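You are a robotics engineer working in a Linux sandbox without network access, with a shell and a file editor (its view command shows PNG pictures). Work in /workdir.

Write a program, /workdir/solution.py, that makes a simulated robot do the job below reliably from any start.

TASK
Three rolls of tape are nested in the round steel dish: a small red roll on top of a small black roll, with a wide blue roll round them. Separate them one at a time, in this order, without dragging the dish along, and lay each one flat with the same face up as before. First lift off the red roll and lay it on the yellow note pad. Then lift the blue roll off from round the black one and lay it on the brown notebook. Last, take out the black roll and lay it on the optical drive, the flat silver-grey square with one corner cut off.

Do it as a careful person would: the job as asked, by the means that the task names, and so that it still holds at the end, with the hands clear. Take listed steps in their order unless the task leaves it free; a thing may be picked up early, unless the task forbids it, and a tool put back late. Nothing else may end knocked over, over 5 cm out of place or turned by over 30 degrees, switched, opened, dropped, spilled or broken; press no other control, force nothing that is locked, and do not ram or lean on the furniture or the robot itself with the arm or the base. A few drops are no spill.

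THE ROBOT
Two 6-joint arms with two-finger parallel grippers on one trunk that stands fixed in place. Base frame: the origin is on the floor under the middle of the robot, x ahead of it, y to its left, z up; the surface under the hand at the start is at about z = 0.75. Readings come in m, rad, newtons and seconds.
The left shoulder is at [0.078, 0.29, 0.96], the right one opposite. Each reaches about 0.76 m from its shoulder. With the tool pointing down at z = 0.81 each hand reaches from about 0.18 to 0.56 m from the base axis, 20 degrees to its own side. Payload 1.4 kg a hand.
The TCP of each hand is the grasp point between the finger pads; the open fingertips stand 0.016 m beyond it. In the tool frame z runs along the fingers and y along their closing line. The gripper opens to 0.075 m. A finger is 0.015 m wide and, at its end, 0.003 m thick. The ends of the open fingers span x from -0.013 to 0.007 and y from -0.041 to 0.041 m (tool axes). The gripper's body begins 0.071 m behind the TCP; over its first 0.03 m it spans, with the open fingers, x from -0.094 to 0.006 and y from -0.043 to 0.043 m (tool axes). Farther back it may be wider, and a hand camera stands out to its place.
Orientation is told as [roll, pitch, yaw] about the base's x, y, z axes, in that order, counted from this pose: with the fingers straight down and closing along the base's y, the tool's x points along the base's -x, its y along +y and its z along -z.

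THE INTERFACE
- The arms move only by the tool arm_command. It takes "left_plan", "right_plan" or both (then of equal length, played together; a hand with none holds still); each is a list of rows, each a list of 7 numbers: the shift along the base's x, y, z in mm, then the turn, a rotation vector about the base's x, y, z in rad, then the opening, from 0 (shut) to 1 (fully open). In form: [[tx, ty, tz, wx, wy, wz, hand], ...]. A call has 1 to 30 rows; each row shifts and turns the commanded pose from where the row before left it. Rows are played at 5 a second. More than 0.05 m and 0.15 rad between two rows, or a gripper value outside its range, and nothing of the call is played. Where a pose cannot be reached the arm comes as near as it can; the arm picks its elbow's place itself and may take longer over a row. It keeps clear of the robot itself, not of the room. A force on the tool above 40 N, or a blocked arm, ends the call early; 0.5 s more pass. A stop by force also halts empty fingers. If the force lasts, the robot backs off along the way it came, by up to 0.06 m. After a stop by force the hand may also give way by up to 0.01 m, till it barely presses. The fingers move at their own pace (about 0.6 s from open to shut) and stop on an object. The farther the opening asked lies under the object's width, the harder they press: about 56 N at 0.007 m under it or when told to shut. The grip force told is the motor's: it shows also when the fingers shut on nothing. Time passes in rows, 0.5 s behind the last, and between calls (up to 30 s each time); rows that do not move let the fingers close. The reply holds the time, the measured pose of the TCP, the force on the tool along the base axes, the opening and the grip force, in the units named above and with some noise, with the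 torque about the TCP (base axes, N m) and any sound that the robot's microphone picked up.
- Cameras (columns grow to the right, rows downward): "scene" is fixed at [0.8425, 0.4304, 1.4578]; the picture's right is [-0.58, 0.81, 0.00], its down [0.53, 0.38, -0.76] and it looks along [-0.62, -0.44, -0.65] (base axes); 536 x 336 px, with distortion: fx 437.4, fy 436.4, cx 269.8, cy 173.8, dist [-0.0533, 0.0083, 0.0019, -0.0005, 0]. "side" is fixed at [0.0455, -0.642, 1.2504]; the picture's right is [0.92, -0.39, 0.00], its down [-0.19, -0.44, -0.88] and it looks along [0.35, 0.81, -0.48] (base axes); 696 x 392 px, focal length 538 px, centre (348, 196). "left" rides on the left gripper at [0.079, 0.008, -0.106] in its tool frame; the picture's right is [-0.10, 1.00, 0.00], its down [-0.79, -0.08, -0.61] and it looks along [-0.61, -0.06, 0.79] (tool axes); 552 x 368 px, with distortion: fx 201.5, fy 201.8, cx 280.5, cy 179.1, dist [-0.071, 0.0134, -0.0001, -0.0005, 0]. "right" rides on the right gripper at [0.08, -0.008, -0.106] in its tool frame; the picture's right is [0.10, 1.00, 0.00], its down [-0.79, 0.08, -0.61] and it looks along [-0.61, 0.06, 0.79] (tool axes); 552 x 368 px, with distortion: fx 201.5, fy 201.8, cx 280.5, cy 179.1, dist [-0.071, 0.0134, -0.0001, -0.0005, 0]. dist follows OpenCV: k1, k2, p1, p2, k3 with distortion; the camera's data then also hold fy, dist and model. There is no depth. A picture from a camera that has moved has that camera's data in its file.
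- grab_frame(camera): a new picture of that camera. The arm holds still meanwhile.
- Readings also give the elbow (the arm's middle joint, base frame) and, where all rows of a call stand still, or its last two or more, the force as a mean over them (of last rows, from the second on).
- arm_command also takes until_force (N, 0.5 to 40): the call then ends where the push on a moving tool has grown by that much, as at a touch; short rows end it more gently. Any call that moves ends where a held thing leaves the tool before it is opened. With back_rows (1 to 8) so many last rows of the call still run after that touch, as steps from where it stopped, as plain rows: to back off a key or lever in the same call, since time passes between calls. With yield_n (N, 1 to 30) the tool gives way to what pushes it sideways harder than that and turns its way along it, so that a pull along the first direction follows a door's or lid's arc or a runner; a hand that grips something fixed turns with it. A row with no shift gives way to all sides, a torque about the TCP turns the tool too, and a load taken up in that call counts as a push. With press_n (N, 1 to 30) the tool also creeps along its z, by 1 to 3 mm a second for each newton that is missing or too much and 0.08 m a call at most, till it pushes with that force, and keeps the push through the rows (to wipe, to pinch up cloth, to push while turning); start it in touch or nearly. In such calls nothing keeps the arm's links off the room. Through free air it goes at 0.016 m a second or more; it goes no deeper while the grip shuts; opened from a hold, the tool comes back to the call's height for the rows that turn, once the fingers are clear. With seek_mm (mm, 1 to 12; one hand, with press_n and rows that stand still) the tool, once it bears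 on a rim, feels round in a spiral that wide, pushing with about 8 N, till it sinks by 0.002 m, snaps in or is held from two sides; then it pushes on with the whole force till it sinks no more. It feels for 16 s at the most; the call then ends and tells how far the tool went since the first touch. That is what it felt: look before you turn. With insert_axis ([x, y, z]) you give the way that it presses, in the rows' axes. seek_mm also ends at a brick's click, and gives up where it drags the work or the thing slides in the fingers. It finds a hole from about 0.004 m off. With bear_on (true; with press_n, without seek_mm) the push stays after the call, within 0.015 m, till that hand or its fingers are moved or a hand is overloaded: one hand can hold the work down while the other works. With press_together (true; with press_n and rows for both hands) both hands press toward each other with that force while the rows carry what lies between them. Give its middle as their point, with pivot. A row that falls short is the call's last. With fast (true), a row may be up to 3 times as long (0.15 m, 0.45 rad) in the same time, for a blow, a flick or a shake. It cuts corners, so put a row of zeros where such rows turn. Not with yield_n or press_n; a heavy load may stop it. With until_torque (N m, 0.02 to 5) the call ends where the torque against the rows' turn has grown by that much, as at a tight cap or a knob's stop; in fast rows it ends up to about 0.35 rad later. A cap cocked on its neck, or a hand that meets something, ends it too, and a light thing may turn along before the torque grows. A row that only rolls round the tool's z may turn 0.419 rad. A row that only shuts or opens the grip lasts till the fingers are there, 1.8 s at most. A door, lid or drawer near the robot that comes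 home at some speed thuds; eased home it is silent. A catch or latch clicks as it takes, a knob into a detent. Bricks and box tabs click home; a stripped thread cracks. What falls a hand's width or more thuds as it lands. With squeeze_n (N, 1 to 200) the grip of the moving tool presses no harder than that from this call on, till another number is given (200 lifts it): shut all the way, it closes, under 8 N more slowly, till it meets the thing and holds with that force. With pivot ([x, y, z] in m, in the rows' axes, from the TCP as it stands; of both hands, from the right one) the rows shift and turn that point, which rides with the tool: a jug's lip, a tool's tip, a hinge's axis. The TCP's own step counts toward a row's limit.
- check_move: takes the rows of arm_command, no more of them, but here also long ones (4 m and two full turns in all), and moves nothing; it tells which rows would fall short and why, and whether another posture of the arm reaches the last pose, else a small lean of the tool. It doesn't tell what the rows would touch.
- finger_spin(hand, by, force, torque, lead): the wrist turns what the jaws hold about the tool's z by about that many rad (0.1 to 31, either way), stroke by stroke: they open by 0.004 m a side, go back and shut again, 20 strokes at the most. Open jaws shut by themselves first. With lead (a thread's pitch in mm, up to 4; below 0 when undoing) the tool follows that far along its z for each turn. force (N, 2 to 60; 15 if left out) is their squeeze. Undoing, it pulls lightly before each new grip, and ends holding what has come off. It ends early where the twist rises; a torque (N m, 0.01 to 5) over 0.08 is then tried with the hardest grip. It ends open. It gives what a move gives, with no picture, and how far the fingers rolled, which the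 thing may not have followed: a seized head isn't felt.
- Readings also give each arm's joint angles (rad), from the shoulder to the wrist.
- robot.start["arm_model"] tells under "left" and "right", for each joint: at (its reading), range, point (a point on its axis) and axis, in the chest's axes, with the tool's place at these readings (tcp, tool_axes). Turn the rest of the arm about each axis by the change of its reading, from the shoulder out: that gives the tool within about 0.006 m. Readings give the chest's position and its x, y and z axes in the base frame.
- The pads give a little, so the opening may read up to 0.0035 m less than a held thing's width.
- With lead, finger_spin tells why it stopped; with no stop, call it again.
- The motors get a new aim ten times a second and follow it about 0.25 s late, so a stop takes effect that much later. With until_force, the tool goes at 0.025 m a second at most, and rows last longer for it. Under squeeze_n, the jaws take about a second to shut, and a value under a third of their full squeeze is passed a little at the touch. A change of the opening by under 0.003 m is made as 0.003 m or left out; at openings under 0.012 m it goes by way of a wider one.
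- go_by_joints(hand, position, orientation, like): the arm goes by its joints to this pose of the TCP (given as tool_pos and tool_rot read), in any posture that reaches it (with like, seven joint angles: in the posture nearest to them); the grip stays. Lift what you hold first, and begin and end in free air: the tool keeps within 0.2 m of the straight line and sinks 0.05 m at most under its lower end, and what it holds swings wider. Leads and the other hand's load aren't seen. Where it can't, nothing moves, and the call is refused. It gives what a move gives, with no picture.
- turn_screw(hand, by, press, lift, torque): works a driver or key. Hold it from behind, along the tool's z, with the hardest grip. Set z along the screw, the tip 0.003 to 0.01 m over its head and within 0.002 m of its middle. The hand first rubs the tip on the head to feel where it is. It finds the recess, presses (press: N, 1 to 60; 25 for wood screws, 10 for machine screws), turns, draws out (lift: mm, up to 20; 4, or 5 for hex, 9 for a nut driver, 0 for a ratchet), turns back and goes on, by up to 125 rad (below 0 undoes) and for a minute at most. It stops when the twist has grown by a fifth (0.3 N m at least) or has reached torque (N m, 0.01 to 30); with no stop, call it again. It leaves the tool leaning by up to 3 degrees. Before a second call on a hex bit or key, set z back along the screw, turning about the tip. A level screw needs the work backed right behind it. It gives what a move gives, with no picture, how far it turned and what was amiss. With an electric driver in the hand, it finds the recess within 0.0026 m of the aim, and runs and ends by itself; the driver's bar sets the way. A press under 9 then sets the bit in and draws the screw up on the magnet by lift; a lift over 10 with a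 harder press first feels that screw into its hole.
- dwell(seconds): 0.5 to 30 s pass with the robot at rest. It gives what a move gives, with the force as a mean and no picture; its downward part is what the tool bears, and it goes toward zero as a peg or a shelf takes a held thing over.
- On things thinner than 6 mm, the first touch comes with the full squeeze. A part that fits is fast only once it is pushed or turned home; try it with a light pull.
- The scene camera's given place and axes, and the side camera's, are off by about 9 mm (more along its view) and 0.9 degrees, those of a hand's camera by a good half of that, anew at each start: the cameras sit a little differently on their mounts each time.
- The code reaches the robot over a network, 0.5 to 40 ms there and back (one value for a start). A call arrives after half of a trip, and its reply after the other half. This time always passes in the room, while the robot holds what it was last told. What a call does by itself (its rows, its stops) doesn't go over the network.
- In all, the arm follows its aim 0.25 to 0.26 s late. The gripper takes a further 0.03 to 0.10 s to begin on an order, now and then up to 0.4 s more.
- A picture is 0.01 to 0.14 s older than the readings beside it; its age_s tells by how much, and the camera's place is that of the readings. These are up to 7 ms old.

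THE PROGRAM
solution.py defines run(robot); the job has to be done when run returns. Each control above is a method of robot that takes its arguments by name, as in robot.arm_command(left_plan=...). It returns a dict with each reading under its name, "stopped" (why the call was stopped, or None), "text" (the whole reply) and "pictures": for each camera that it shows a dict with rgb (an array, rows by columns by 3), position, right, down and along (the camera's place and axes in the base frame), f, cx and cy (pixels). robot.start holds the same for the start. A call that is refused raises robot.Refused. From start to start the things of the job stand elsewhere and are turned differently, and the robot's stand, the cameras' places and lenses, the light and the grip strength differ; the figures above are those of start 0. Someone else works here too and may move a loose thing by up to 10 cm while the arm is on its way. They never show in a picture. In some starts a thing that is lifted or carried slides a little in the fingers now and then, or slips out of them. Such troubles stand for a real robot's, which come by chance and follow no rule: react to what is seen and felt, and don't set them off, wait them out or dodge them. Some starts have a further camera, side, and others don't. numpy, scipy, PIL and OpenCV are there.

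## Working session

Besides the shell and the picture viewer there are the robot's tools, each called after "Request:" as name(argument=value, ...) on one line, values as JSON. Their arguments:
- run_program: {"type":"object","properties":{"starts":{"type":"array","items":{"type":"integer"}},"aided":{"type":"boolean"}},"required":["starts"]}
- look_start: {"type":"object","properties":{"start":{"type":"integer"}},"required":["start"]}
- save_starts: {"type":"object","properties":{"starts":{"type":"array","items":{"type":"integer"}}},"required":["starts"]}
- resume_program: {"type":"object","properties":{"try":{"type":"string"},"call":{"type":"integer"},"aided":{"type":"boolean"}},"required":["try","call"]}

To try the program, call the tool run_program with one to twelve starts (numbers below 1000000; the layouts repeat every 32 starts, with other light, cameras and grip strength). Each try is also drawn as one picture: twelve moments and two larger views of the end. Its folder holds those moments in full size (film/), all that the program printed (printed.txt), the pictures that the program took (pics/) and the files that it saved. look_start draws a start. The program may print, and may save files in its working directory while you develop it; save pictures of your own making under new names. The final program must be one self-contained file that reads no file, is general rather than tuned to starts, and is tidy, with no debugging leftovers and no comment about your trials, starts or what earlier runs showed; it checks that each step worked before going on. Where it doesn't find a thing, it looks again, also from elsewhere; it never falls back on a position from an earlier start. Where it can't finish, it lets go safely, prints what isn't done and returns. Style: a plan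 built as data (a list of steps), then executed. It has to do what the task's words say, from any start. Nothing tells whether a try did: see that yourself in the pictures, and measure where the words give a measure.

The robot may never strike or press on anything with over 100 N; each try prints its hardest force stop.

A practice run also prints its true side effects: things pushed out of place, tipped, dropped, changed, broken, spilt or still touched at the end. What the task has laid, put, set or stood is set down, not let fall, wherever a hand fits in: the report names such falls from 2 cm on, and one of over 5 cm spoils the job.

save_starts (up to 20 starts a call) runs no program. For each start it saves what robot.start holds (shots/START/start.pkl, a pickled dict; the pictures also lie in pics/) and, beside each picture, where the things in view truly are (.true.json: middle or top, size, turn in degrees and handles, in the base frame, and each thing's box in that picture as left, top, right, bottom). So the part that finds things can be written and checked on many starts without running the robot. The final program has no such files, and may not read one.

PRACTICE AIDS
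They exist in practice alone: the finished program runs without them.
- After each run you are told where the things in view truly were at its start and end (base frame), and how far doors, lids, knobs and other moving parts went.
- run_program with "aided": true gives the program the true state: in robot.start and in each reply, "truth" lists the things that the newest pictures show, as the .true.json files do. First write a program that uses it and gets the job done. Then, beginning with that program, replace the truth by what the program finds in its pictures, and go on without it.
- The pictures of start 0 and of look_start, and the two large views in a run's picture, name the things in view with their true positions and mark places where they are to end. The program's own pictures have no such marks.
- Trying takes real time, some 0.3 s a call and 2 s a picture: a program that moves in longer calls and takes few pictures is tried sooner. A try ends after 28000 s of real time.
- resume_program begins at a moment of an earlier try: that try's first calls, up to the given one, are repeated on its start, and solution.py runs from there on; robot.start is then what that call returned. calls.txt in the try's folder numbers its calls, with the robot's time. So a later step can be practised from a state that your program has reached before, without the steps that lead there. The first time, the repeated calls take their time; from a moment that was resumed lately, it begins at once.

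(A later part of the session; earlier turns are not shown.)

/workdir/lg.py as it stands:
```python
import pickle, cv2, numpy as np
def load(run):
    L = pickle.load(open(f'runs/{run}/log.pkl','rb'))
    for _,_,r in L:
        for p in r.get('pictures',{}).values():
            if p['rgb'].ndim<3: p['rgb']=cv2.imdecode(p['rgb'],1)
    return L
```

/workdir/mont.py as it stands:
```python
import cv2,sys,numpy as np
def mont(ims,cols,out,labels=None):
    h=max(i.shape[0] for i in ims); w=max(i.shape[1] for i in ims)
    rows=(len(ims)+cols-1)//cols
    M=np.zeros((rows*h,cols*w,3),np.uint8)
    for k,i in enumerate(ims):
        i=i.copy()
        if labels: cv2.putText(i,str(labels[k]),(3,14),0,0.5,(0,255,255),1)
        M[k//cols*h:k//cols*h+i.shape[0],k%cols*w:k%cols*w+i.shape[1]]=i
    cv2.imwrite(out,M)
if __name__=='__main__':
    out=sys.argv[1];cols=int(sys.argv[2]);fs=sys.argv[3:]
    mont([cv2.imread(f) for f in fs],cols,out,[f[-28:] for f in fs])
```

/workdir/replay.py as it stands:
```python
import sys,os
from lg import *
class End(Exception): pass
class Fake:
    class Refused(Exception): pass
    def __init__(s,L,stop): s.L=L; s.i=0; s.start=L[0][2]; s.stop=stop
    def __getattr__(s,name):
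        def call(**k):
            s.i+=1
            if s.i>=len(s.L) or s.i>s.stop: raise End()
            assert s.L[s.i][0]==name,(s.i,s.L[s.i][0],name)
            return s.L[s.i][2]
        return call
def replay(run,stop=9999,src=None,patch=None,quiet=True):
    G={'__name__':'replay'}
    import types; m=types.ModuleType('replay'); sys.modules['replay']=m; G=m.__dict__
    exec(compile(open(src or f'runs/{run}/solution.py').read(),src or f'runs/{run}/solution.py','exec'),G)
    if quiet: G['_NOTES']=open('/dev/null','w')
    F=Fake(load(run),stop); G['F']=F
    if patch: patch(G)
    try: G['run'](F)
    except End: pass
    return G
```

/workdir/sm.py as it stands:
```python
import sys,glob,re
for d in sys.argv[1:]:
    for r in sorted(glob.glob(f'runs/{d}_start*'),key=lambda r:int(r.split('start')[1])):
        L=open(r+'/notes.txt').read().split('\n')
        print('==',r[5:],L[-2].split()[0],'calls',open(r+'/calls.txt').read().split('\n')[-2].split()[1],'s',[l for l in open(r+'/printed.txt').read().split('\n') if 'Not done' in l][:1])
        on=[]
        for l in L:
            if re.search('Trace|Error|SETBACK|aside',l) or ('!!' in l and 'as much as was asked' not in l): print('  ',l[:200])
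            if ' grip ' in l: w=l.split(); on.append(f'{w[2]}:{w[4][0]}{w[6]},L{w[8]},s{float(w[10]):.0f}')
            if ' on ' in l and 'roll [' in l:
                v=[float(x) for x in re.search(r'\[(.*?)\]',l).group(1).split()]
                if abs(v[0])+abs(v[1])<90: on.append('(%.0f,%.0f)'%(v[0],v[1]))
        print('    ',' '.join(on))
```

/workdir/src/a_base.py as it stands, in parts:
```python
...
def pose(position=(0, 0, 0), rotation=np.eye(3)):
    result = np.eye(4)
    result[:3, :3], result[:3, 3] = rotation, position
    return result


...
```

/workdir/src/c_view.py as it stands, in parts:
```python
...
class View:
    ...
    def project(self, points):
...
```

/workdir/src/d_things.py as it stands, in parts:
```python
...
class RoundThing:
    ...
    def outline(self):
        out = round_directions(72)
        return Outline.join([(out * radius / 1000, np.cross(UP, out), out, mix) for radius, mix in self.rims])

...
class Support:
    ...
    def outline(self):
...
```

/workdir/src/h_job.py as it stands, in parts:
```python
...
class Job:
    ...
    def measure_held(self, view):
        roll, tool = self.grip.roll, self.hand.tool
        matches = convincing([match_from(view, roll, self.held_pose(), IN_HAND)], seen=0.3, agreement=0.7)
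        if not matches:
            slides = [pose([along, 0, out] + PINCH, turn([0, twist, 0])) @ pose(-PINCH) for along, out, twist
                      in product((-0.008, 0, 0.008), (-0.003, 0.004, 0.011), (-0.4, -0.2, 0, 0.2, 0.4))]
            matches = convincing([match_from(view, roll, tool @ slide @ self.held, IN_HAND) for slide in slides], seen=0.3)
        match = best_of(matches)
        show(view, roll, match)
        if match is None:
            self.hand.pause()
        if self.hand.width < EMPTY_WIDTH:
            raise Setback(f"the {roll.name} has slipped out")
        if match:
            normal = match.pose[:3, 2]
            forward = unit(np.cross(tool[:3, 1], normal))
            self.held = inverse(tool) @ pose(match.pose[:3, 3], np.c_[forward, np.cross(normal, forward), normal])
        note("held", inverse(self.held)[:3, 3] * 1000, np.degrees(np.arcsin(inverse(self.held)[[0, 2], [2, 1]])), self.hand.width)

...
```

Request:
run_program(starts=[0,2,8,12], aided=true)

```text
start 0: the program ran to its end; ended at 209 s after 143 calls; force stops 0; side effects: none; picture: runs/015_start0/film.png
truly, at the start (base frame, m): insulating tape middle [0.35, 0.048, 0.792], turned -90.0 degrees; sticky notes middle [0.426, -0.228, 0.755], turned -162.0 degrees; masking tape middle [0.35, 0.048, 0.776], turned -90.0 degrees; brown notebook middle [0.524, 0.039, 0.753], turned 156.0 degrees; insulating tape middle [0.35, 0.048, 0.773], turned -90.0 degrees; optical drive middle [0.337, 0.294, 0.756], turned -157.0 degrees; steel parts dish middle [0.35, 0.048, 0.771], turned -90.0 degrees; brown notebook cover middle [0.524, 0.039, 0.758], turned to -0.0 degrees (shut 0.0, open 180.0)
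truly, at the end (base frame, m): insulating tape middle [0.428, -0.228, 0.769], turned -129.0 degrees; sticky notes middle [0.426, -0.228, 0.755], turned -162.0 degrees; masking tape middle [0.523, 0.04, 0.771], turned -63.0 degrees; brown notebook middle [0.524, 0.039, 0.753], turned 156.0 degrees; insulating tape middle [0.338, 0.293, 0.772], turned -50.0 degrees; optical drive middle [0.337, 0.294, 0.756], turned -157.0 degrees
truly, parts that move: brown notebook cover turns from 0 (shut) to 180 (open) degrees: -0 at the start, -0 to -0 on the way, -0 at the end; green notebook cover turns from 0 (shut) to 180 (open) degrees: -0 at the start, -0 to -0 on the way, -0 at the end; battery lock slider slides from 0 (shut) to 6 (open) mm: 0 at the start, 0 to 0 on the way, 0 at the end; laptop lid turns from 0 (shut) to 130 (open) degrees: -0 at the start, -0 to -0 on the way, -0 at the end

start 2: the program ran to its end; ended at 198 s after 142 calls; force stops 0; side effects: none; picture: runs/015_start2/film.png
truly, at the start (base frame, m): insulating tape middle [0.4, -0.13, 0.792], turned -90.0 degrees; sticky notes middle [0.421, -0.301, 0.755], turned 36.0 degrees; masking tape middle [0.4, -0.13, 0.776], turned -90.0 degrees; brown notebook middle [0.6, -0.037, 0.753], turned 99.0 degrees; insulating tape middle [0.4, -0.13, 0.773], turned -90.0 degrees; optical drive middle [0.534, 0.122, 0.756], turned 105.0 degrees; steel parts dish middle [0.4, -0.13, 0.771], turned -90.0 degrees; brown notebook cover middle [0.6, -0.037, 0.758], turned to -0.0 degrees (shut 0.0, open 180.0)
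truly, at the end (base frame, m): insulating tape middle [0.421, -0.3, 0.769], turned -117.0 degrees; sticky notes middle [0.421, -0.301, 0.755], turned 36.0 degrees; masking tape middle [0.382, 0.034, 0.762], turned -68.0 degrees; brown notebook middle [0.6, -0.037, 0.753], turned 99.0 degrees; insulating tape middle [0.399, -0.13, 0.773], turned -89.0 degrees; optical drive middle [0.534, 0.122, 0.756], turned 105.0 degrees
truly, parts that move: brown notebook cover turns from 0 (shut) to 180 (open) degrees: -0 at the start, -0 to -0 on the way, -0 at the end; green notebook cover turns from 0 (shut) to 180 (open) degrees: -0 at the start, -0 to -0 on the way, -0 at the end
Setback in 'lay the blue roll on the brown notebook': the brown notebook is not where it was
Setback in 'lay the blue roll on the brown notebook': the brown notebook is not where it was
Setback in 'lay the blue roll on the brown notebook': the brown notebook is not where it was
Setback in 'lay the blue roll on the brown notebook': the brown notebook is not where it was
Setback in 'lay the blue roll on the brown notebook': the brown notebook is not where it was
Setback in 'lay the blue roll on the brown notebook': the brown notebook is not where it was
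Setback in 'lay the blue roll on the brown notebook': the brown notebook is not where it was
Setback in 'lay the blue roll on the brown notebook': the brown notebook is not where it was
Setback in 'lay the blue roll on the brown notebook': the brown notebook is not where it was
Setback in 'lay the blue roll on the brown notebook': the brown notebook is not where it was
Not done: lay the blue roll on the brown notebook
Not done: lay the black roll on the optical drive
Not done: see that the blue roll still lies on the notebook
Not done: see that the red roll still lies on the note pad

start 8: the program ran to its end; ended at 388 s after 270 calls; force stops 0; side effects: none; picture: runs/015_start8/film.png
truly, at the start (base frame, m): insulating tape middle [0.47, -0.04, 0.792], turned -90.0 degrees; sticky notes middle [0.407, -0.195, 0.755], turned 91.0 degrees; masking tape middle [0.47, -0.04, 0.776], turned -90.0 degrees; brown notebook middle [0.64, -0.04, 0.753], turned 0.0 degrees; insulating tape middle [0.47, -0.04, 0.773], turned -90.0 degrees; optical drive middle [0.481, 0.262, 0.756], turned -154.0 degrees; steel parts dish middle [0.47, -0.04, 0.771], turned -90.0 degrees; brown notebook cover middle [0.64, -0.04, 0.758], turned to -0.0 degrees (shut 0.0, open 180.0)
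truly, at the end (base frame, m): insulating tape middle [0.407, -0.194, 0.769], turned -106.0 degrees; sticky notes middle [0.407, -0.195, 0.755], turned 91.0 degrees; masking tape middle [0.636, -0.042, 0.771], turned -25.0 degrees; brown notebook middle [0.64, -0.04, 0.753], turned 0.0 degrees; insulating tape middle [0.468, -0.041, 0.773], turned -92.0 degrees; optical drive middle [0.481, 0.262, 0.756], turned -154.0 degrees
truly, parts that move: brown notebook cover turns from 0 (shut) to 180 (open) degrees: -0 at the start, -0 to -0 on the way, -0 at the end; green notebook cover turns from 0 (shut) to 180 (open) degrees: -0 at the start, -0 to -0 on the way, -0 at the end
Setback in 'lay the blue roll on the brown notebook': the blue roll is not where it was
Setback in 'lay the blue roll on the brown notebook': the blue roll is not where it was
Setback in 'lay the blue roll on the brown notebook': the blue roll is not where it was
Setback in 'lay the blue roll on the brown notebook': the blue roll is not where it was
Setback in 'lay the blue roll on the brown notebook': the blue roll is not where it was
Setback in 'lay the blue roll on the brown notebook': the blue roll is not where it was
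Setback in 'lay the blue roll on the brown notebook': the blue roll is not where it was
Setback in 'lay the blue roll on the brown notebook': the blue roll is not where it was
Setback in 'lay the blue roll on the brown notebook': the blue roll is not where it was
Not done: lay the blue roll on the brown notebook
Not done: lay the black roll on the optical drive
Not done: see that the blue roll still lies on the notebook
Not done: see that the red roll still lies on the note pad

start 12: the program ran to its end; ended at 281 s after 180 calls; force stops 0; side effects: none; picture: runs/015_start12/film.png
truly, at the start (base frame, m): insulating tape middle [0.511, -0.09, 0.792], turned -90.0 degrees; sticky notes middle [0.483, -0.318, 0.755], turned 80.0 degrees; masking tape middle [0.511, -0.09, 0.776], turned -90.0 degrees; brown notebook middle [0.681, -0.09, 0.753], turned 0.0 degrees; insulating tape middle [0.511, -0.09, 0.773], turned -90.0 degrees; optical drive middle [0.643, 0.116, 0.756], turned 36.0 degrees; steel parts dish middle [0.511, -0.09, 0.771], turned -90.0 degrees; brown notebook cover middle [0.681, -0.09, 0.758], turned to -0.0 degrees (shut 0.0, open 180.0)
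truly, at the end (base frame, m): insulating tape middle [0.485, -0.317, 0.769], turned -118.0 degrees; sticky notes middle [0.483, -0.318, 0.755], turned 80.0 degrees; masking tape middle [0.669, -0.094, 0.771], turned -54.0 degrees; brown notebook middle [0.681, -0.09, 0.753], turned 0.0 degrees; insulating tape middle [0.644, 0.115, 0.772], turned -38.0 degrees; optical drive middle [0.643, 0.116, 0.756], turned 36.0 degrees
truly, parts that move: brown notebook cover turns from 0 (shut) to 180 (open) degrees: -0 at the start, -0 to -0 on the way, -0 at the end; green notebook cover turns from 0 (shut) to 180 (open) degrees: -0 at the start, -0 to -0 on the way, -0 at the end; laptop lid turns from 0 (shut) to 130 (open) degrees: -0 at the start, -0 to -0 on the way, -0 at the end; battery lock slider slides from 0 (shut) to 6 (open) mm: 0 at the start, 0 to 0 on the way, 0 at the end
Setback in 'lay the blue roll on the brown notebook': the brown notebook has moved
Setback in 'lay the black roll on the optical drive': the fingers do not get down beside the black roll
```

```bash
cd /workdir && python3 sm.py 015 | cut -c1-200 | grep -v 'not where it was'; sed -n '/grip blue/,$p' runs/015_start2/notes.txt | head -60
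```

```text
== 015_start0 141 calls 209.3 s []
     red:r0,L15,s0 (1,-0) blue:l1,L15,s0 blue:l1,L15,s0 (1,-1) black:l0,L15,s0 (0,-0) (1,-1) (1,-1)
== 015_start2 135 calls 198.1 s ['Not done: lay the blue roll on the brown notebook']
   121 aside [0.38, 0.04, 0.775]
     red:r0,L15,s0 (0,-0) blue:r-1,L30,s0
== 015_start8 264 calls 387.6 s ['Not done: lay the blue roll on the brown notebook']
     red:r0,L15,s0 (1,0) blue:r1,L40,s0 blue:r-1,L45,s0 blue:r1,L40,s-30 blue:r-1,L45,s0 blue:r1,L45,s45 blue:r1,L40,s15 blue:r1,L45,s45 blue:r1,L45,s45 blue:r1,L45,s45 blue:r1,L45,s45
== 015_start12 178 calls 280.7 s []
   82 SETBACK the brown notebook has moved
   127 SETBACK the fingers do not get down beside the black roll
     red:r0,L15,s0 (1,-2) blue:r1,L45,s0 (-13,-3) black:l0,L40,s0 black:l0,L40,s0 black:l0,L40,s-30 (-0,-2) (-13,-2) (1,-2)
50 grip blue roll right side -1 lean 30 swing 0 depth 0.015 cost 6.594
53   see blue roll [0.98 0.82 0.88]
53     at [0.4, -0.128, 0.789] tilt 0 err [-0.1  2.1  0.5] r lift -3.6 skew [0.45 1.74] sd [0.3 0.2 0.2] elbow 2.19
57   see blue roll [0.88 0.82 0.75]
57     at [0.4, -0.127, 0.789] tilt 0 err [-0.1  2.7  0.5] r lift -3.8 skew [0.38 1.84] sd [0.3 0.2 0.2] elbow 2.22
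57 miss [-0.5  -0.18  0.29]
59   see blue roll [0.76 0.77 0.46]
59     at [0.399, -0.126, 0.789] tilt 0 err [-1.3  4.1  0.5] r lift -3.1 skew [0.42 1.84] sd [0.3 0.2 0.2] elbow 2.25
59 down [-1.09 -0.57 -0.3 ]
61 shut 0.0178
62   see blue roll [0.71 0.78 0.51]
62 held [ -3.3  -46.36   2.23] [30.41 -0.14] 0.0178
65   see blue roll [0.71 0.73 0.62]
65 held [ -3.36 -46.42   2.18] [30.37 -0.08] 0.0176
65   see brown notebook [1.   0.97 0.58]
65     at [0.598, -0.025, 0.758] tilt 0 err [-1.6 12.2  1. ] r lift -5.1 skew [-0.03  2.  ] sd [0.6 0.4 0.2] elbow 1.31
65 seat [ 0.  0. 25.] 0.2618
67   see blue roll [0.71 0.73 0.56]
67 held [ -3.44 -46.39   2.32] [30.44 -0.2 ] 0.0176
67   see brown notebook None
67 SETBACK the brown notebook is not where it was
70   see blue roll [0.71 0.74 0.65]
70 held [ -3.27 -46.28   2.2 ] [30.42 -0.19] 0.0176
70   see brown notebook [1.   0.96 0.59]
70     at [0.599, -0.025, 0.758] tilt 0 err [-1.1 12.1  1. ] r lift -5.6 skew [-0.11  2.05] sd [0.5 0.3 0.2] elbow 1.26
70 seat [ 0.  0. 25.] 0.2618
72   see blue roll [0.71 0.73 0.55]
72 held [ -3.22 -46.22   2.13] [30.46 -0.13] 0.0176
72   see brown notebook None
72 SETBACK the brown notebook is not where it was
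76   see blue roll [0.71 0.73 0.66]
76 held [ -3.11 -46.1    2.09] [30.43 -0.16] 0.0176
76   see brown notebook [1.   0.96 0.59]
76     at [0.599, -0.025, 0.758] tilt 0 err [-1.2 12.   1. ] r lift -5.7 skew [-0.14  2.08] sd [0.5 0.3 0.1] elbow 1.27
76 seat [ 0.  0. 25.] 0.2618
78   see blue roll [0.71 0.73 0.55]
78 held [ -3.32 -46.28   2.18] [30.41 -0.15] 0.0176
78   see brown notebook None
78 SETBACK the brown notebook is not where it was
82   see blue roll [0.71 0.73 0.66]
82 held [ -3.28 -46.29   2.18] [30.37 -0.18] 0.0176
82   see brown notebook [1.   0.96 0.59]
82     at [0.599, -0.025, 0.758] tilt 0 err [-0.8 12.3  1. ] r lift -5.8 skew [-0.16  2.08] sd [0.4 0.3 0.1] elbow 1.26
82 seat [ 0.  0. 25.] 0.2618
84   see blue roll [0.71 0.74 0.55]
84 held [ -3.5  -46.52   2.24] [30.37 -0.13] 0.0176
84   see brown notebook None
84 SETBACK the brown notebook is not where it was
88   see blue roll [0.71 0.73 0.65]
88 held [ -3.46 -46.45   2.33] [30.37 -0.26] 0.0176
88   see brown notebook [1.   0.96 0.59]
88     at [0.599, -0.025, 0.758] tilt 0 err [-1.1 12.1  1. ] r lift -5.9 skew [-0.16  2.07] sd [0.4 0.3 0.1] elbow 1.27
88 seat [ 0.  0. 25.] 0.2618
90   see blue roll [0.71 0.73 0.54]
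90 held [ -3.23 -46.15   2.09] [30.41 -0.13] 0.0176
90   see brown notebook None
90 SETBACK the brown notebook is not where it was
94   see blue roll [0.71 0.74 0.66]
94 held [ -3.31 -46.32   2.17] [30.36 -0.2 ] 0.0176
94   see brown notebook [1.   0.96 0.59]
```

```bash
cd /workdir && sed -n '/grip blue/,$p' runs/015_start8/notes.txt | head -40; echo;  sed -n '/grip blue/,$p' runs/015_start12/notes.txt | cut -c1-150 | grep -v 'see.*None' | head -150
```

```text
52 grip blue roll right side 1 lean 40 swing 0 depth 0.015 cost 18.25
55   see blue roll [1.   0.9  0.95]
55     at [0.471, -0.034, 0.789] tilt 0 err [1.  6.4 0.5] r lift -3.6 skew [0.66 1.34] sd [0.2 0.2 0.2] elbow 1.90
60   see blue roll [0.89 0.87 0.69]
60     at [0.472, -0.036, 0.789] tilt 0 err [2.4 4.4 0.5] r lift -3.7 skew [0.72 1.37] sd [0.2 0.1 0.1] elbow 1.90
60 miss [ 3.39  2.61 -0.17]
63   see blue roll [0.92 0.87 0.8 ]
63     at [0.473, -0.036, 0.789] tilt 0 err [2.6 4.4 0.5] r lift -4.0 skew [0.75 1.42] sd [0.2 0.1 0.1] elbow 1.90
63 miss [0.29 0.57 0.07]
65   see blue roll None
65 SETBACK the blue roll is not where it was
70   see black roll [1.   0.95 0.82]
70     at [0.471, -0.037, 0.783] tilt 0 err [0.8 3.2 0.5] r lift -4.1 skew [0.62 1.33] sd [0.8 0.6 0.6] elbow 1.03
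70   see blue roll [0.88 0.93 0.98]
70     at [0.471, -0.037, 0.789] tilt 0 err [2.1 3.  0.5] r lift -2.9 skew [0.3 1.1] sd [0.4 0.4 0.4] elbow 1.03
70   see steel dish [0.85 0.78 0.4 ]
70     at [0.471, -0.037, 0.792] tilt 0 err [ 1.2  3.1 -0. ] r lift -3.1 skew [0.31 1.15] sd [0.6 0.4 0.4] elbow 1.03
70   see brown notebook [0.87 0.87 0.83]
70     at [0.64, -0.029, 0.758] tilt 0 err [-0.1 11.   1. ] r lift -3.1 skew [0.22 0.94] sd [0.7 0.3 0.2] elbow 1.03
70   see optical drive [0.46 0.98 0.96]
70     at [0.468, 0.262, 0.763] tilt 0 err [-13.5  -0.    0.5] r lift -3.4 skew [-0.09  0.88] sd [0.8 0.2 0.3] elbow 1.03
72   see black roll [1.   0.96 0.82]
72     at [0.47, -0.039, 0.783] tilt 0 err [0.5 0.6 0.5] r lift -3.6 skew [-0.07  0.91] sd [0.7 0.4 0.4] elbow 1.05
72   see blue roll [0.88 0.92 0.98]
72     at [0.471, -0.039, 0.789] tilt 0 err [1.6 0.9 0.5] r lift -2.5 skew [-0.03  0.82] sd [0.4 0.3 0.3] elbow 1.05
72   see steel dish [0.94 0.79 0.42]
72     at [0.471, -0.039, 0.792] tilt 0 err [ 0.8  1.  -0. ] r lift -2.7 skew [-0.03  0.83] sd [0.5 0.3 0.3] elbow 1.05
72   see brown notebook [0.92 0.92 0.81]
72     at [0.64, -0.032, 0.758] tilt 0 err [-0.5  8.5  1. ] r lift -2.7 skew [0.01 0.74] sd [0.7 0.3 0.2] elbow 1.05
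72   see optical drive [1.   0.98 0.98]
72     at [0.468, 0.26, 0.763] tilt 0 err [-13.5  -1.9   0.5] r lift -2.7 skew [-0.03  0.7 ] sd [0.8 0.1 0.2] elbow 1.05
72 on blue roll [-169.07    0.8    31.  ]
72 grip blue roll right side -1 lean 45 swing 0 depth 0.015 cost 19.04
75   see blue roll [1.  0.9 0.8]
75     at [0.469, -0.039, 0.789] tilt 0 err [0.1 0.6 0.5] r lift -2.2 skew [1.06 1.5 ] sd [0.2 0.2 0.2] elbow 2.00
79   see blue roll [0.92 0.82 0.34]
79     at [0.469, -0.039, 0.789] tilt 0 err [0.3 1.3 0.5] r lift -2.9 skew [1.05 1.51] sd [0.2 0.1 0.1] elbow 2.04
79 miss [ 1.55 -0.03 -0.29]
81   see blue roll None
81 SETBACK the blue roll is not where it was

55 grip blue roll right side 1 lean 45 swing 0 depth 0.015 cost 23.16
58   see blue roll [1.   0.93 0.98]
58     at [0.511, -0.089, 0.789] tilt 0 err [0.  1.2 0.5] r lift -1.0 skew [-0.58 -0.28] sd [0.2 0.2 0.2] elbow 1.95
63   see blue roll [0.93 0.86 0.88]
63     at [0.511, -0.088, 0.789] tilt 0 err [-0.1  1.8  0.5] r lift -1.0 skew [-0.65 -0.21] sd [0.2 0.1 0.1] elbow 1.96
63 miss [ 0.48  0.51 -0.89]
65   see blue roll [0.79 0.65 0.42]
65     at [0.511, -0.089, 0.789] tilt 0 err [0.  1.  0.5] r lift -0.8 skew [-0.69 -0.26] sd [0.2 0.2 0.2] elbow 1.97
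65 down [-3.54  0.2  -1.59]
67 shut 0.0182
68   see blue roll [0.78 0.64 0.46]
68 held [-5.32 46.42  3.38] [45.92  0.17] 0.0182
71   see blue roll [0.77 0.67 0.42]
71 held [-5.03 46.32  3.46] [45.77  0.37] 0.0182
71   see brown notebook [0.95 0.83 0.88]
71     at [0.682, -0.093, 0.758] tilt 0 err [ 1.3 -2.6  1. ] r lift -1.1 skew [-0.55 -0.01] sd [1.4 0.4 0.3] elbow 1.35
71   see optical drive [0.34 0.93 0.73]
71     at [0.645, 0.114, 0.763] tilt 0 err [ 2.5 -1.5  0.5] r lift -1.0 skew [-0.55  0.01] sd [1.4 0.3 0.3] elbow 1.35
71 seat [ 0.  0. 25.] 2.063
73   see blue roll [0.77 0.74 0.32]
73 held [-4.79 46.26  3.42] [45.83  0.37] 0.0182
73   see brown notebook [0.7  0.81 0.95]
73     at [0.68, -0.088, 0.758] tilt 0 err [-1.4  2.1  1. ] r lift -2.5 skew [-0.51 -0.12] sd [0.6 0.4 0.5] elbow 0.97
77   see blue roll [0.78 0.74 0.48]
77 held [-5.5  46.56  3.67] [45.73  0.5 ] 0.0182
77   see brown notebook [0.68 0.77 0.94]
77     at [0.68, -0.088, 0.758] tilt 0 err [-0.6  1.9  1. ] r lift -3.0 skew [-0.48 -0.16] sd [0.5 0.3 0.4] elbow 0.94
82   see blue roll [0.78 0.68 0.34]
82 held [-5.92 46.62  3.59] [45.58  0.39] 0.0182
82   see brown notebook [0.48 0.66 0.8 ]
82     at [0.68, -0.219, 0.758] tilt 0 err [  -1.3 -129.4    1. ] r lift -3.1 skew [-0.48 -0.14] sd [0.8 0.4 0.4] elbow 0.97
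82 SETBACK the brown notebook has moved
86   see blue roll [0.77 0.68 0.36]
86 held [-5.27 46.44  3.73] [45.8  0.5] 0.0182
86   see brown notebook [0.72 0.95 0.84]
86     at [0.683, -0.094, 0.758] tilt 0 err [ 1.9 -3.8  1. ] r lift -2.1 skew [-0.15  0.21] sd [2.4 0.5 0.5] elbow 1.52
86 seat [-11.39  -3.77  25.  ] 5.585
88   see blue roll [0.77 0.77 0.47]
88 held [-4.87 46.27  3.5 ] [45.74  0.41] 0.0182
88   see brown notebook [0.69 0.83 0.94]
88     at [0.68, -0.089, 0.758] tilt 0 err [-1.1  1.   1. ] r lift -2.1 skew [-0.42 -0.11] sd [1.2 0.4 0.4] elbow 0.89
92   see blue roll [0.77 0.76 0.48]
92 held [-5.32 46.51  3.7 ] [45.83  0.45] 0.0182
92   see brown notebook [0.65 0.72 0.93]
92     at [0.68, -0.089, 0.758] tilt 0 err [-0.7  0.9  1. ] r lift -2.3 skew [-0.36 -0.12] sd [1.2 0.4 0.4] elbow 0.90
97   see blue roll [0.77 0.79 0.45]
97 held [-5.28 46.42  3.66] [45.8   0.45] 0.0182
97   see brown notebook [0.37 0.68 0.85]
97     at [0.681, -0.088, 0.758] tilt 0 err [-0.2  1.9  1. ] r lift -2.4 skew [-0.34 -0.13] sd [1.2 0.4 0.4] elbow 0.95
99   see blue roll [0.77 0.8  0.48]
99 held [-5.09 46.32  3.47] [45.62  0.38] 0.0182
99   see brown notebook [0.38 0.56 0.83]
99     at [0.68, -0.09, 0.758] tilt 0 err [-0.8  0.4  1. ] r lift -1.9 skew [-0.34 -0.12] sd [1.2 0.5 0.4] elbow 0.91
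99 touch [ 0.5   1.17 -0.04]
105   see black roll [1.   0.99 0.97]
105     at [0.505, -0.089, 0.783] tilt 0 err [-2.4  2.   0.5] r lift -3.5 skew [-0.28  0.16] sd [1.2 0.8 0.8] elbow 0.95
105   see blue roll [1.   0.83 0.95]
105     at [0.667, -0.092, 0.783] tilt 0 err [-1.6  1.6 -0.5] r lift -3.8 skew [-0.42 -0.46] sd [1.  0.4 0.2] elbow 0.95
105   see steel dish [0.69 0.95 0.68]
105     at [0.509, -0.088, 0.792] tilt 0 err [-1.8  2.  -0. ] r lift -3.7 skew [-0.41 -0.45] sd [0.7 0.4 0.3] elbow 0.95
105   see brown notebook [0.4  0.77 0.96]
105     at [0.68, -0.09, 0.758] tilt 0 err [-0.7  0.5  1. ] r lift -3.7 skew [-0.5  -0.59] sd [0.8 0.4 0.3] elbow 0.95
105   see optical drive [1.   0.87 0.88]
105     at [0.643, 0.118, 0.763] tilt 0 err [0.3 1.8 0.5] r lift -3.3 skew [-0.27 -0.58] sd [0.9 0.2 0.3] elbow 0.95
105 on blue roll [-12.88  -2.71  25.  ]
108   see black roll [1.   0.92 0.87]
108     at [0.504, -0.088, 0.783] tilt 0 err [-2.8  3.   0.5] r lift -3.7 skew [-0.09 -0.32] sd [1.9 0.6 0.6] elbow 1.03
108   see blue roll [0.53 0.79 0.93]
108     at [0.666, -0.091, 0.783] tilt 0 err [-2.8  2.6 -0.5] r lift -3.8 skew [-0.21 -0.37] sd [1.7 0.5 0.4] elbow 1.03
108   see steel dish [0.65 0.89 0.78]
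108     at [0.508, -0.087, 0.792] tilt 0 err [-3.5  3.1 -0. ] r lift -3.7 skew [-0.23 -0.35] sd [1.7 0.4 0.4] elbow 1.03
108   see optical drive [1.   0.83 0.88]
108     at [0.642, 0.118, 0.763] tilt 0 err [-1.1  2.2  0.5] r lift -3.6 skew [-0.25 -0.33] sd [1.4 0.3 0.3] elbow 1.03
110   see black roll [1.   0.95 0.9 ]
110     at [0.507, -0.092, 0.783] tilt 0 err [-0.3 -0.9  0.5] r lift -3.6 skew [-0.29 -0.24] sd [1.  0.8 0.8] elbow 0.94
110   see blue roll [0.92 0.86 0.95]
110     at [0.669, -0.095, 0.783] tilt 0 err [ 0.1 -1.3 -0.5] r lift -3.4 skew [-0.5  -0.62] sd [1.  0.4 0.2] elbow 0.94
110   see steel dish [0.93 0.94 0.75]
110     at [0.511, -0.091, 0.792] tilt 0 err [ 0.  -0.7 -0. ] r lift -3.3 skew [-0.5  -0.57] sd [0.7 0.4 0.3] elbow 0.94
110   see brown notebook [0.31 0.79 0.96]
110     at [0.681, -0.092, 0.758] tilt 0 err [ 0.1 -2.4  1. ] r lift -3.2 skew [-0.6  -0.65] sd [0.8 0.4 0.3] elbow 0.94
110   see optical drive [1.   0.87 0.85]
110     at [0.645, 0.114, 0.763] tilt 0 err [ 1.5 -2.4  0.5] r lift -3.0 skew [-0.36 -0.62] sd [0.9 0.2 0.3] elbow 0.94
110 on black roll [-229.44  -92.58   20.  ]
110 grip black roll left side 0 lean 40 swing 0 depth 0.014 cost 10.97
114   see red roll [0.94 0.76 0.88]
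114     at [0.481, -0.306, 0.779] tilt 0 err [-4.2 10.8  0.5] l lift 5.4 skew [-0.09 -2.38] sd [5.2 0.6 0.7] elbow 0.90
114   see black roll [1.   0.81 0.89]
114     at [0.504, -0.083, 0.783] tilt 0 err [-2.7  7.5  0.5] l lift 1.5 skew [-0.32 -2.4 ] sd [2.5 0.4 0.6] elbow 0.90
114   see blue roll [0.38 0.69 0.69]
114     at [0.665, -0.085, 0.783] tilt 0 err [-4.2  8.8 -0.5] l lift 2.4 skew [-0.4  -2.93] sd [2.3 0.4 0.5] elbow 0.90
114   see steel dish [0.9  0.7  0.75]
114     at [0.51, -0.083, 0.792] tilt 0 err [-1.3  7.1 -0. ] l lift 1.8 skew [-0.45 -3.05] sd [2.1 0.4 0.4] elbow 0.90
114   see optical drive [0.93 0.72 0.99]
114     at [0.643, 0.121, 0.763] tilt 0 err [0.2 4.6 0.5] l lift 3.4 skew [-0.22 -3.31] sd [1.3 0.3 0.4] elbow 0.90
114 grip black roll left side 0 lean 40 swing 0 depth 0.014 cost 10.93
117   see black roll [1.   0.89 0.96]
117     at [0.51, -0.085, 0.783] tilt 0 err [3.3 6.  0.5] l lift 5.7 skew [-1.02 -2.77] sd [0.5 0.4 0.5] elbow 1.22
122   see black roll [1.   0.83 0.95]
122     at [0.512, -0.085, 0.783] tilt 0 err [5.1 6.2 0.5] l lift 5.5 skew [-0.9  -2.48] sd [0.3 0.3 0.3] elbow 1.21
122 miss [ 5.97 -0.85  0.59]
125   see black roll [1.   0.82 0.95]
125     at [0.512, -0.085, 0.783] tilt 0 err [4.5 5.7 0.5] l lift 5.9 skew [-0.9  -2.39] sd [0.3 0.3 0.3] elbow 1.20
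125 miss [-1.75 -0.64  0.35]
127   see black roll [1.   0.78 0.92]
127     at [0.513, -0.085, 0.783] tilt 0 err [5.5 6.  0.5] l lift 6.5 skew [-0.85 -2.31] sd [0.2 0.3 0.3] elbow 1.22
127 down [-5.28 -0.6  -3.33]
127 SETBACK the fingers do not get down beside the black roll
132   see red roll [0.46 0.69 0.86]
132     at [0.485, -0.308, 0.779] tilt 0 err [0.3 8.7 0.5] l lift 6.4 skew [-0.58 -2.25] sd [2.6 0.5 0.9] elbow 0.98
132   see black roll [1.   0.77 0.88]
132     at [0.51, -0.085, 0.783] tilt 0 err [3.3 6.4 0.5] l lift 6.5 skew [-0.59 -2.04] sd [2.  0.5 0.8] elbow 0.98
132   see blue roll [0.69 0.7  0.85]
132     at [0.672, -0.086, 0.783] tilt 0 err [ 3.3  8.2 -0.5] l lift 5.3 skew [-0.85 -2.8 ] sd [1.8 0.5 0.4] elbow 0.98
132   see steel dish [0.69 0.68 0.76]
132     at [0.516, -0.082, 0.792] tilt 0 err [ 4.5  7.5 -0. ] l lift 5.6 skew [-0.85 -2.76] sd [1.8 0.5 0.4] elbow 0.98
132   see optical drive [1.   0.79 0.99]
132     at [0.647, 0.125, 0.763] tilt 0 err [4.4 8.8 0.5] l lift 5.1 skew [-1.14 -2.72] sd [1.5 0.3 0.3] elbow 0.98
134   see red roll [0.43 0.65 0.85]
134     at [0.486, -0.31, 0.779] tilt 0 err [0.8 7.2 0.5] l lift 4.6 skew [-0.87 -2.75] sd [1.5 0.3 0.4] elbow 1.06
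134   see black roll [1.   0.74 0.85]
134     at [0.511, -0.085, 0.783] tilt 0 err [3.5 5.6 0.5] l lift 4.9 skew [-0.88 -2.74] sd [1.5 0.3 0.4] elbow 1.06
134   see blue roll [0.77 0.7  0.82]
134     at [0.672, -0.087, 0.783] tilt 0 err [ 3.1  6.9 -0.5] l lift 4.5 skew [-1.02 -3.05] sd [1.5 0.3 0.3] elbow 1.06
134   see steel dish [0.71 0.64 0.74]
134     at [0.513, -0.085, 0.792] tilt 0 err [ 1.9  5.4 -0. ] l lift 4.5 skew [-0.99 -3.05] sd [1.4 0.3 0.3] elbow 1.06
134   see yellow note pad [0.33 0.94 0.45]
134     at [0.483, -0.31, 0.76] tilt 0 err [-0.   8.2 -0. ] l lift 4.4 skew [-0.88 -3.08] sd [1.5 0.3 0.4] elbow 1.06
134   see optical drive [1.   0.79 0.99]
134     at [0.646, 0.124, 0.763] tilt 0 err [3.5 7.9 0.5] l lift 3.8 skew [-1.09 -3.06] sd [1.3 0.3 0.3] elbow 1.06
134 on black roll [-231.82  -92.42   20.  ]
134 grip black roll left side 0 lean 40 swing -30 depth 0.014 cost 12.01
137   see black roll [1.   0.9  0.96]
137     at [0.511, -0.085, 0.783] tilt 0 err [4.4 6.4 0.5] l lift 3.9 skew [-0.75 -3.06] sd [0.4 0.4 0.4] elbow 0.98
140   see black roll [1.   0.84 0.96]
140     at [0.511, -0.086, 0.783] tilt 0 err [3.5 4.8 0.5] l lift 3.8 skew [-0.55 -3.04] sd [0.3 0.3 0.3] elbow 1.01
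140 miss [-1.15  1.2   0.61]
142   see black roll [1.   0.68 0.92]
142     at [0.51, -0.087, 0.783] tilt 0 err [3.4 4.5 0.5] l lift 5.0 skew [-0.42 -2.89] sd [0.2 0.3 0.3] elbow 1.06
142 down [-3.92  1.55 -2.66]
144 shut 0.0602
145   see black roll [1.   0.7  0.88]
145 held [-5.99  0.06  4.97] [42.98  0.44] 0.0602
148   see black roll [1.   0.69 0.84]
148 held [-5.81  0.03  4.97] [43.09  0.31] 0.0602
148   see red roll [0.71 0.63 0.86]
148     at [0.48, -0.289, 0.779] tilt 0 err [-4.8 27.9  0.5] l lift 5.4 skew [-0.96 -2.95] sd [2.5 0.4 0.7] elbow 1.46
148   see steel dish [0.81 0.57 0.52]
148     at [0.514, -0.084, 0.792] tilt 0 err [ 3.2  6.1 -0. ] l lift 7.4 skew [-0.89 -2.77] sd [1.3 0.3 0.5] elbow 1.46
148   see optical drive [1.   0.72 0.88]
```

```bash
cd /workdir && cat > dbg.py <<'E'
from replay import *
from mont import mont
import sys
ims=[]
for a in sys.argv[1:]:
    run,n,*nm=a.split(':'); n=int(n); out=[]
    def patch(G):
        mf=G['match_from']
        def m(view,thing,guess,cov):
            r=mf(view,thing,guess,cov)
            if G['F'].i==n: out.append((view,view.pose.copy(),view.free.copy(),thing,guess,r))
            return r
        G['match_from']=m
    G=replay(run,n,patch=patch)
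    th=[o[3] for o in out if not nm or nm[0] in o[3].name][-1]; out=[o for o in out if o[3] is th]; view=out[0][0]; view.pose=out[0][1]
    im=cv2.resize((view.rgb[...,::-1]*(.75+.25*out[0][2][...,None])).astype(np.uint8),None,fx=1.4,fy=1.4)
    best=max(out,key=lambda o:o[5].worth)
    for col,f in (((0,0,255),out[0][4]),((255,0,255),best[5].pose),((0,255,0),out[0][5].pose)):
        for p in view.project(G['carry'](f,th.outline.points)): cv2.circle(im,tuple(np.round((p+.5)*1.4-.5).astype(int).tolist()),0,col,-1)
    ims.append(im); print(a,th.name,[np.round([r.seen,r.agreement,r.colours],2).tolist() for *_,r in out][:8])
mont(ims,2,'v/m.png',sys.argv[1:])
E
python3 dbg.py 015_start2:67 015_start8:65 015_start8:81 015_start12:82
```

```text
Setback in 'lay the blue roll on the brown notebook': the brown notebook is not where it was
015_start2:67 brown notebook [[0.29, 0.21, 0.75], [0.83, 0.11, 0.3], [0.56, 0.23, 0.63], [0.5, 0.03, 0.5], [0.34, 0.98, 0.87], [0.34, 0.85, 0.85]]
Setback in 'lay the blue roll on the brown notebook': the blue roll is not where it was
015_start8:65 blue roll [[0.79, 0.72, 0.28], [0.79, 0.72, 0.28], [0.91, 0.19, -0.02]]
Setback in 'lay the blue roll on the brown notebook': the blue roll is not where it was
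Setback in 'lay the blue roll on the brown notebook': the blue roll is not where it was
015_start8:81 blue roll [[0.78, 0.55, -0.11]]
Setback in 'lay the blue roll on the brown notebook': the brown notebook has moved
015_start12:82 brown notebook [[0.52, 0.44, 0.8], [0.52, 0.43, 0.8], [0.48, 0.66, 0.8], [0.44, 0.5, 0.51], [0.37, 0.42, 0.56], [0.48, 0.1, 0.5]]
```

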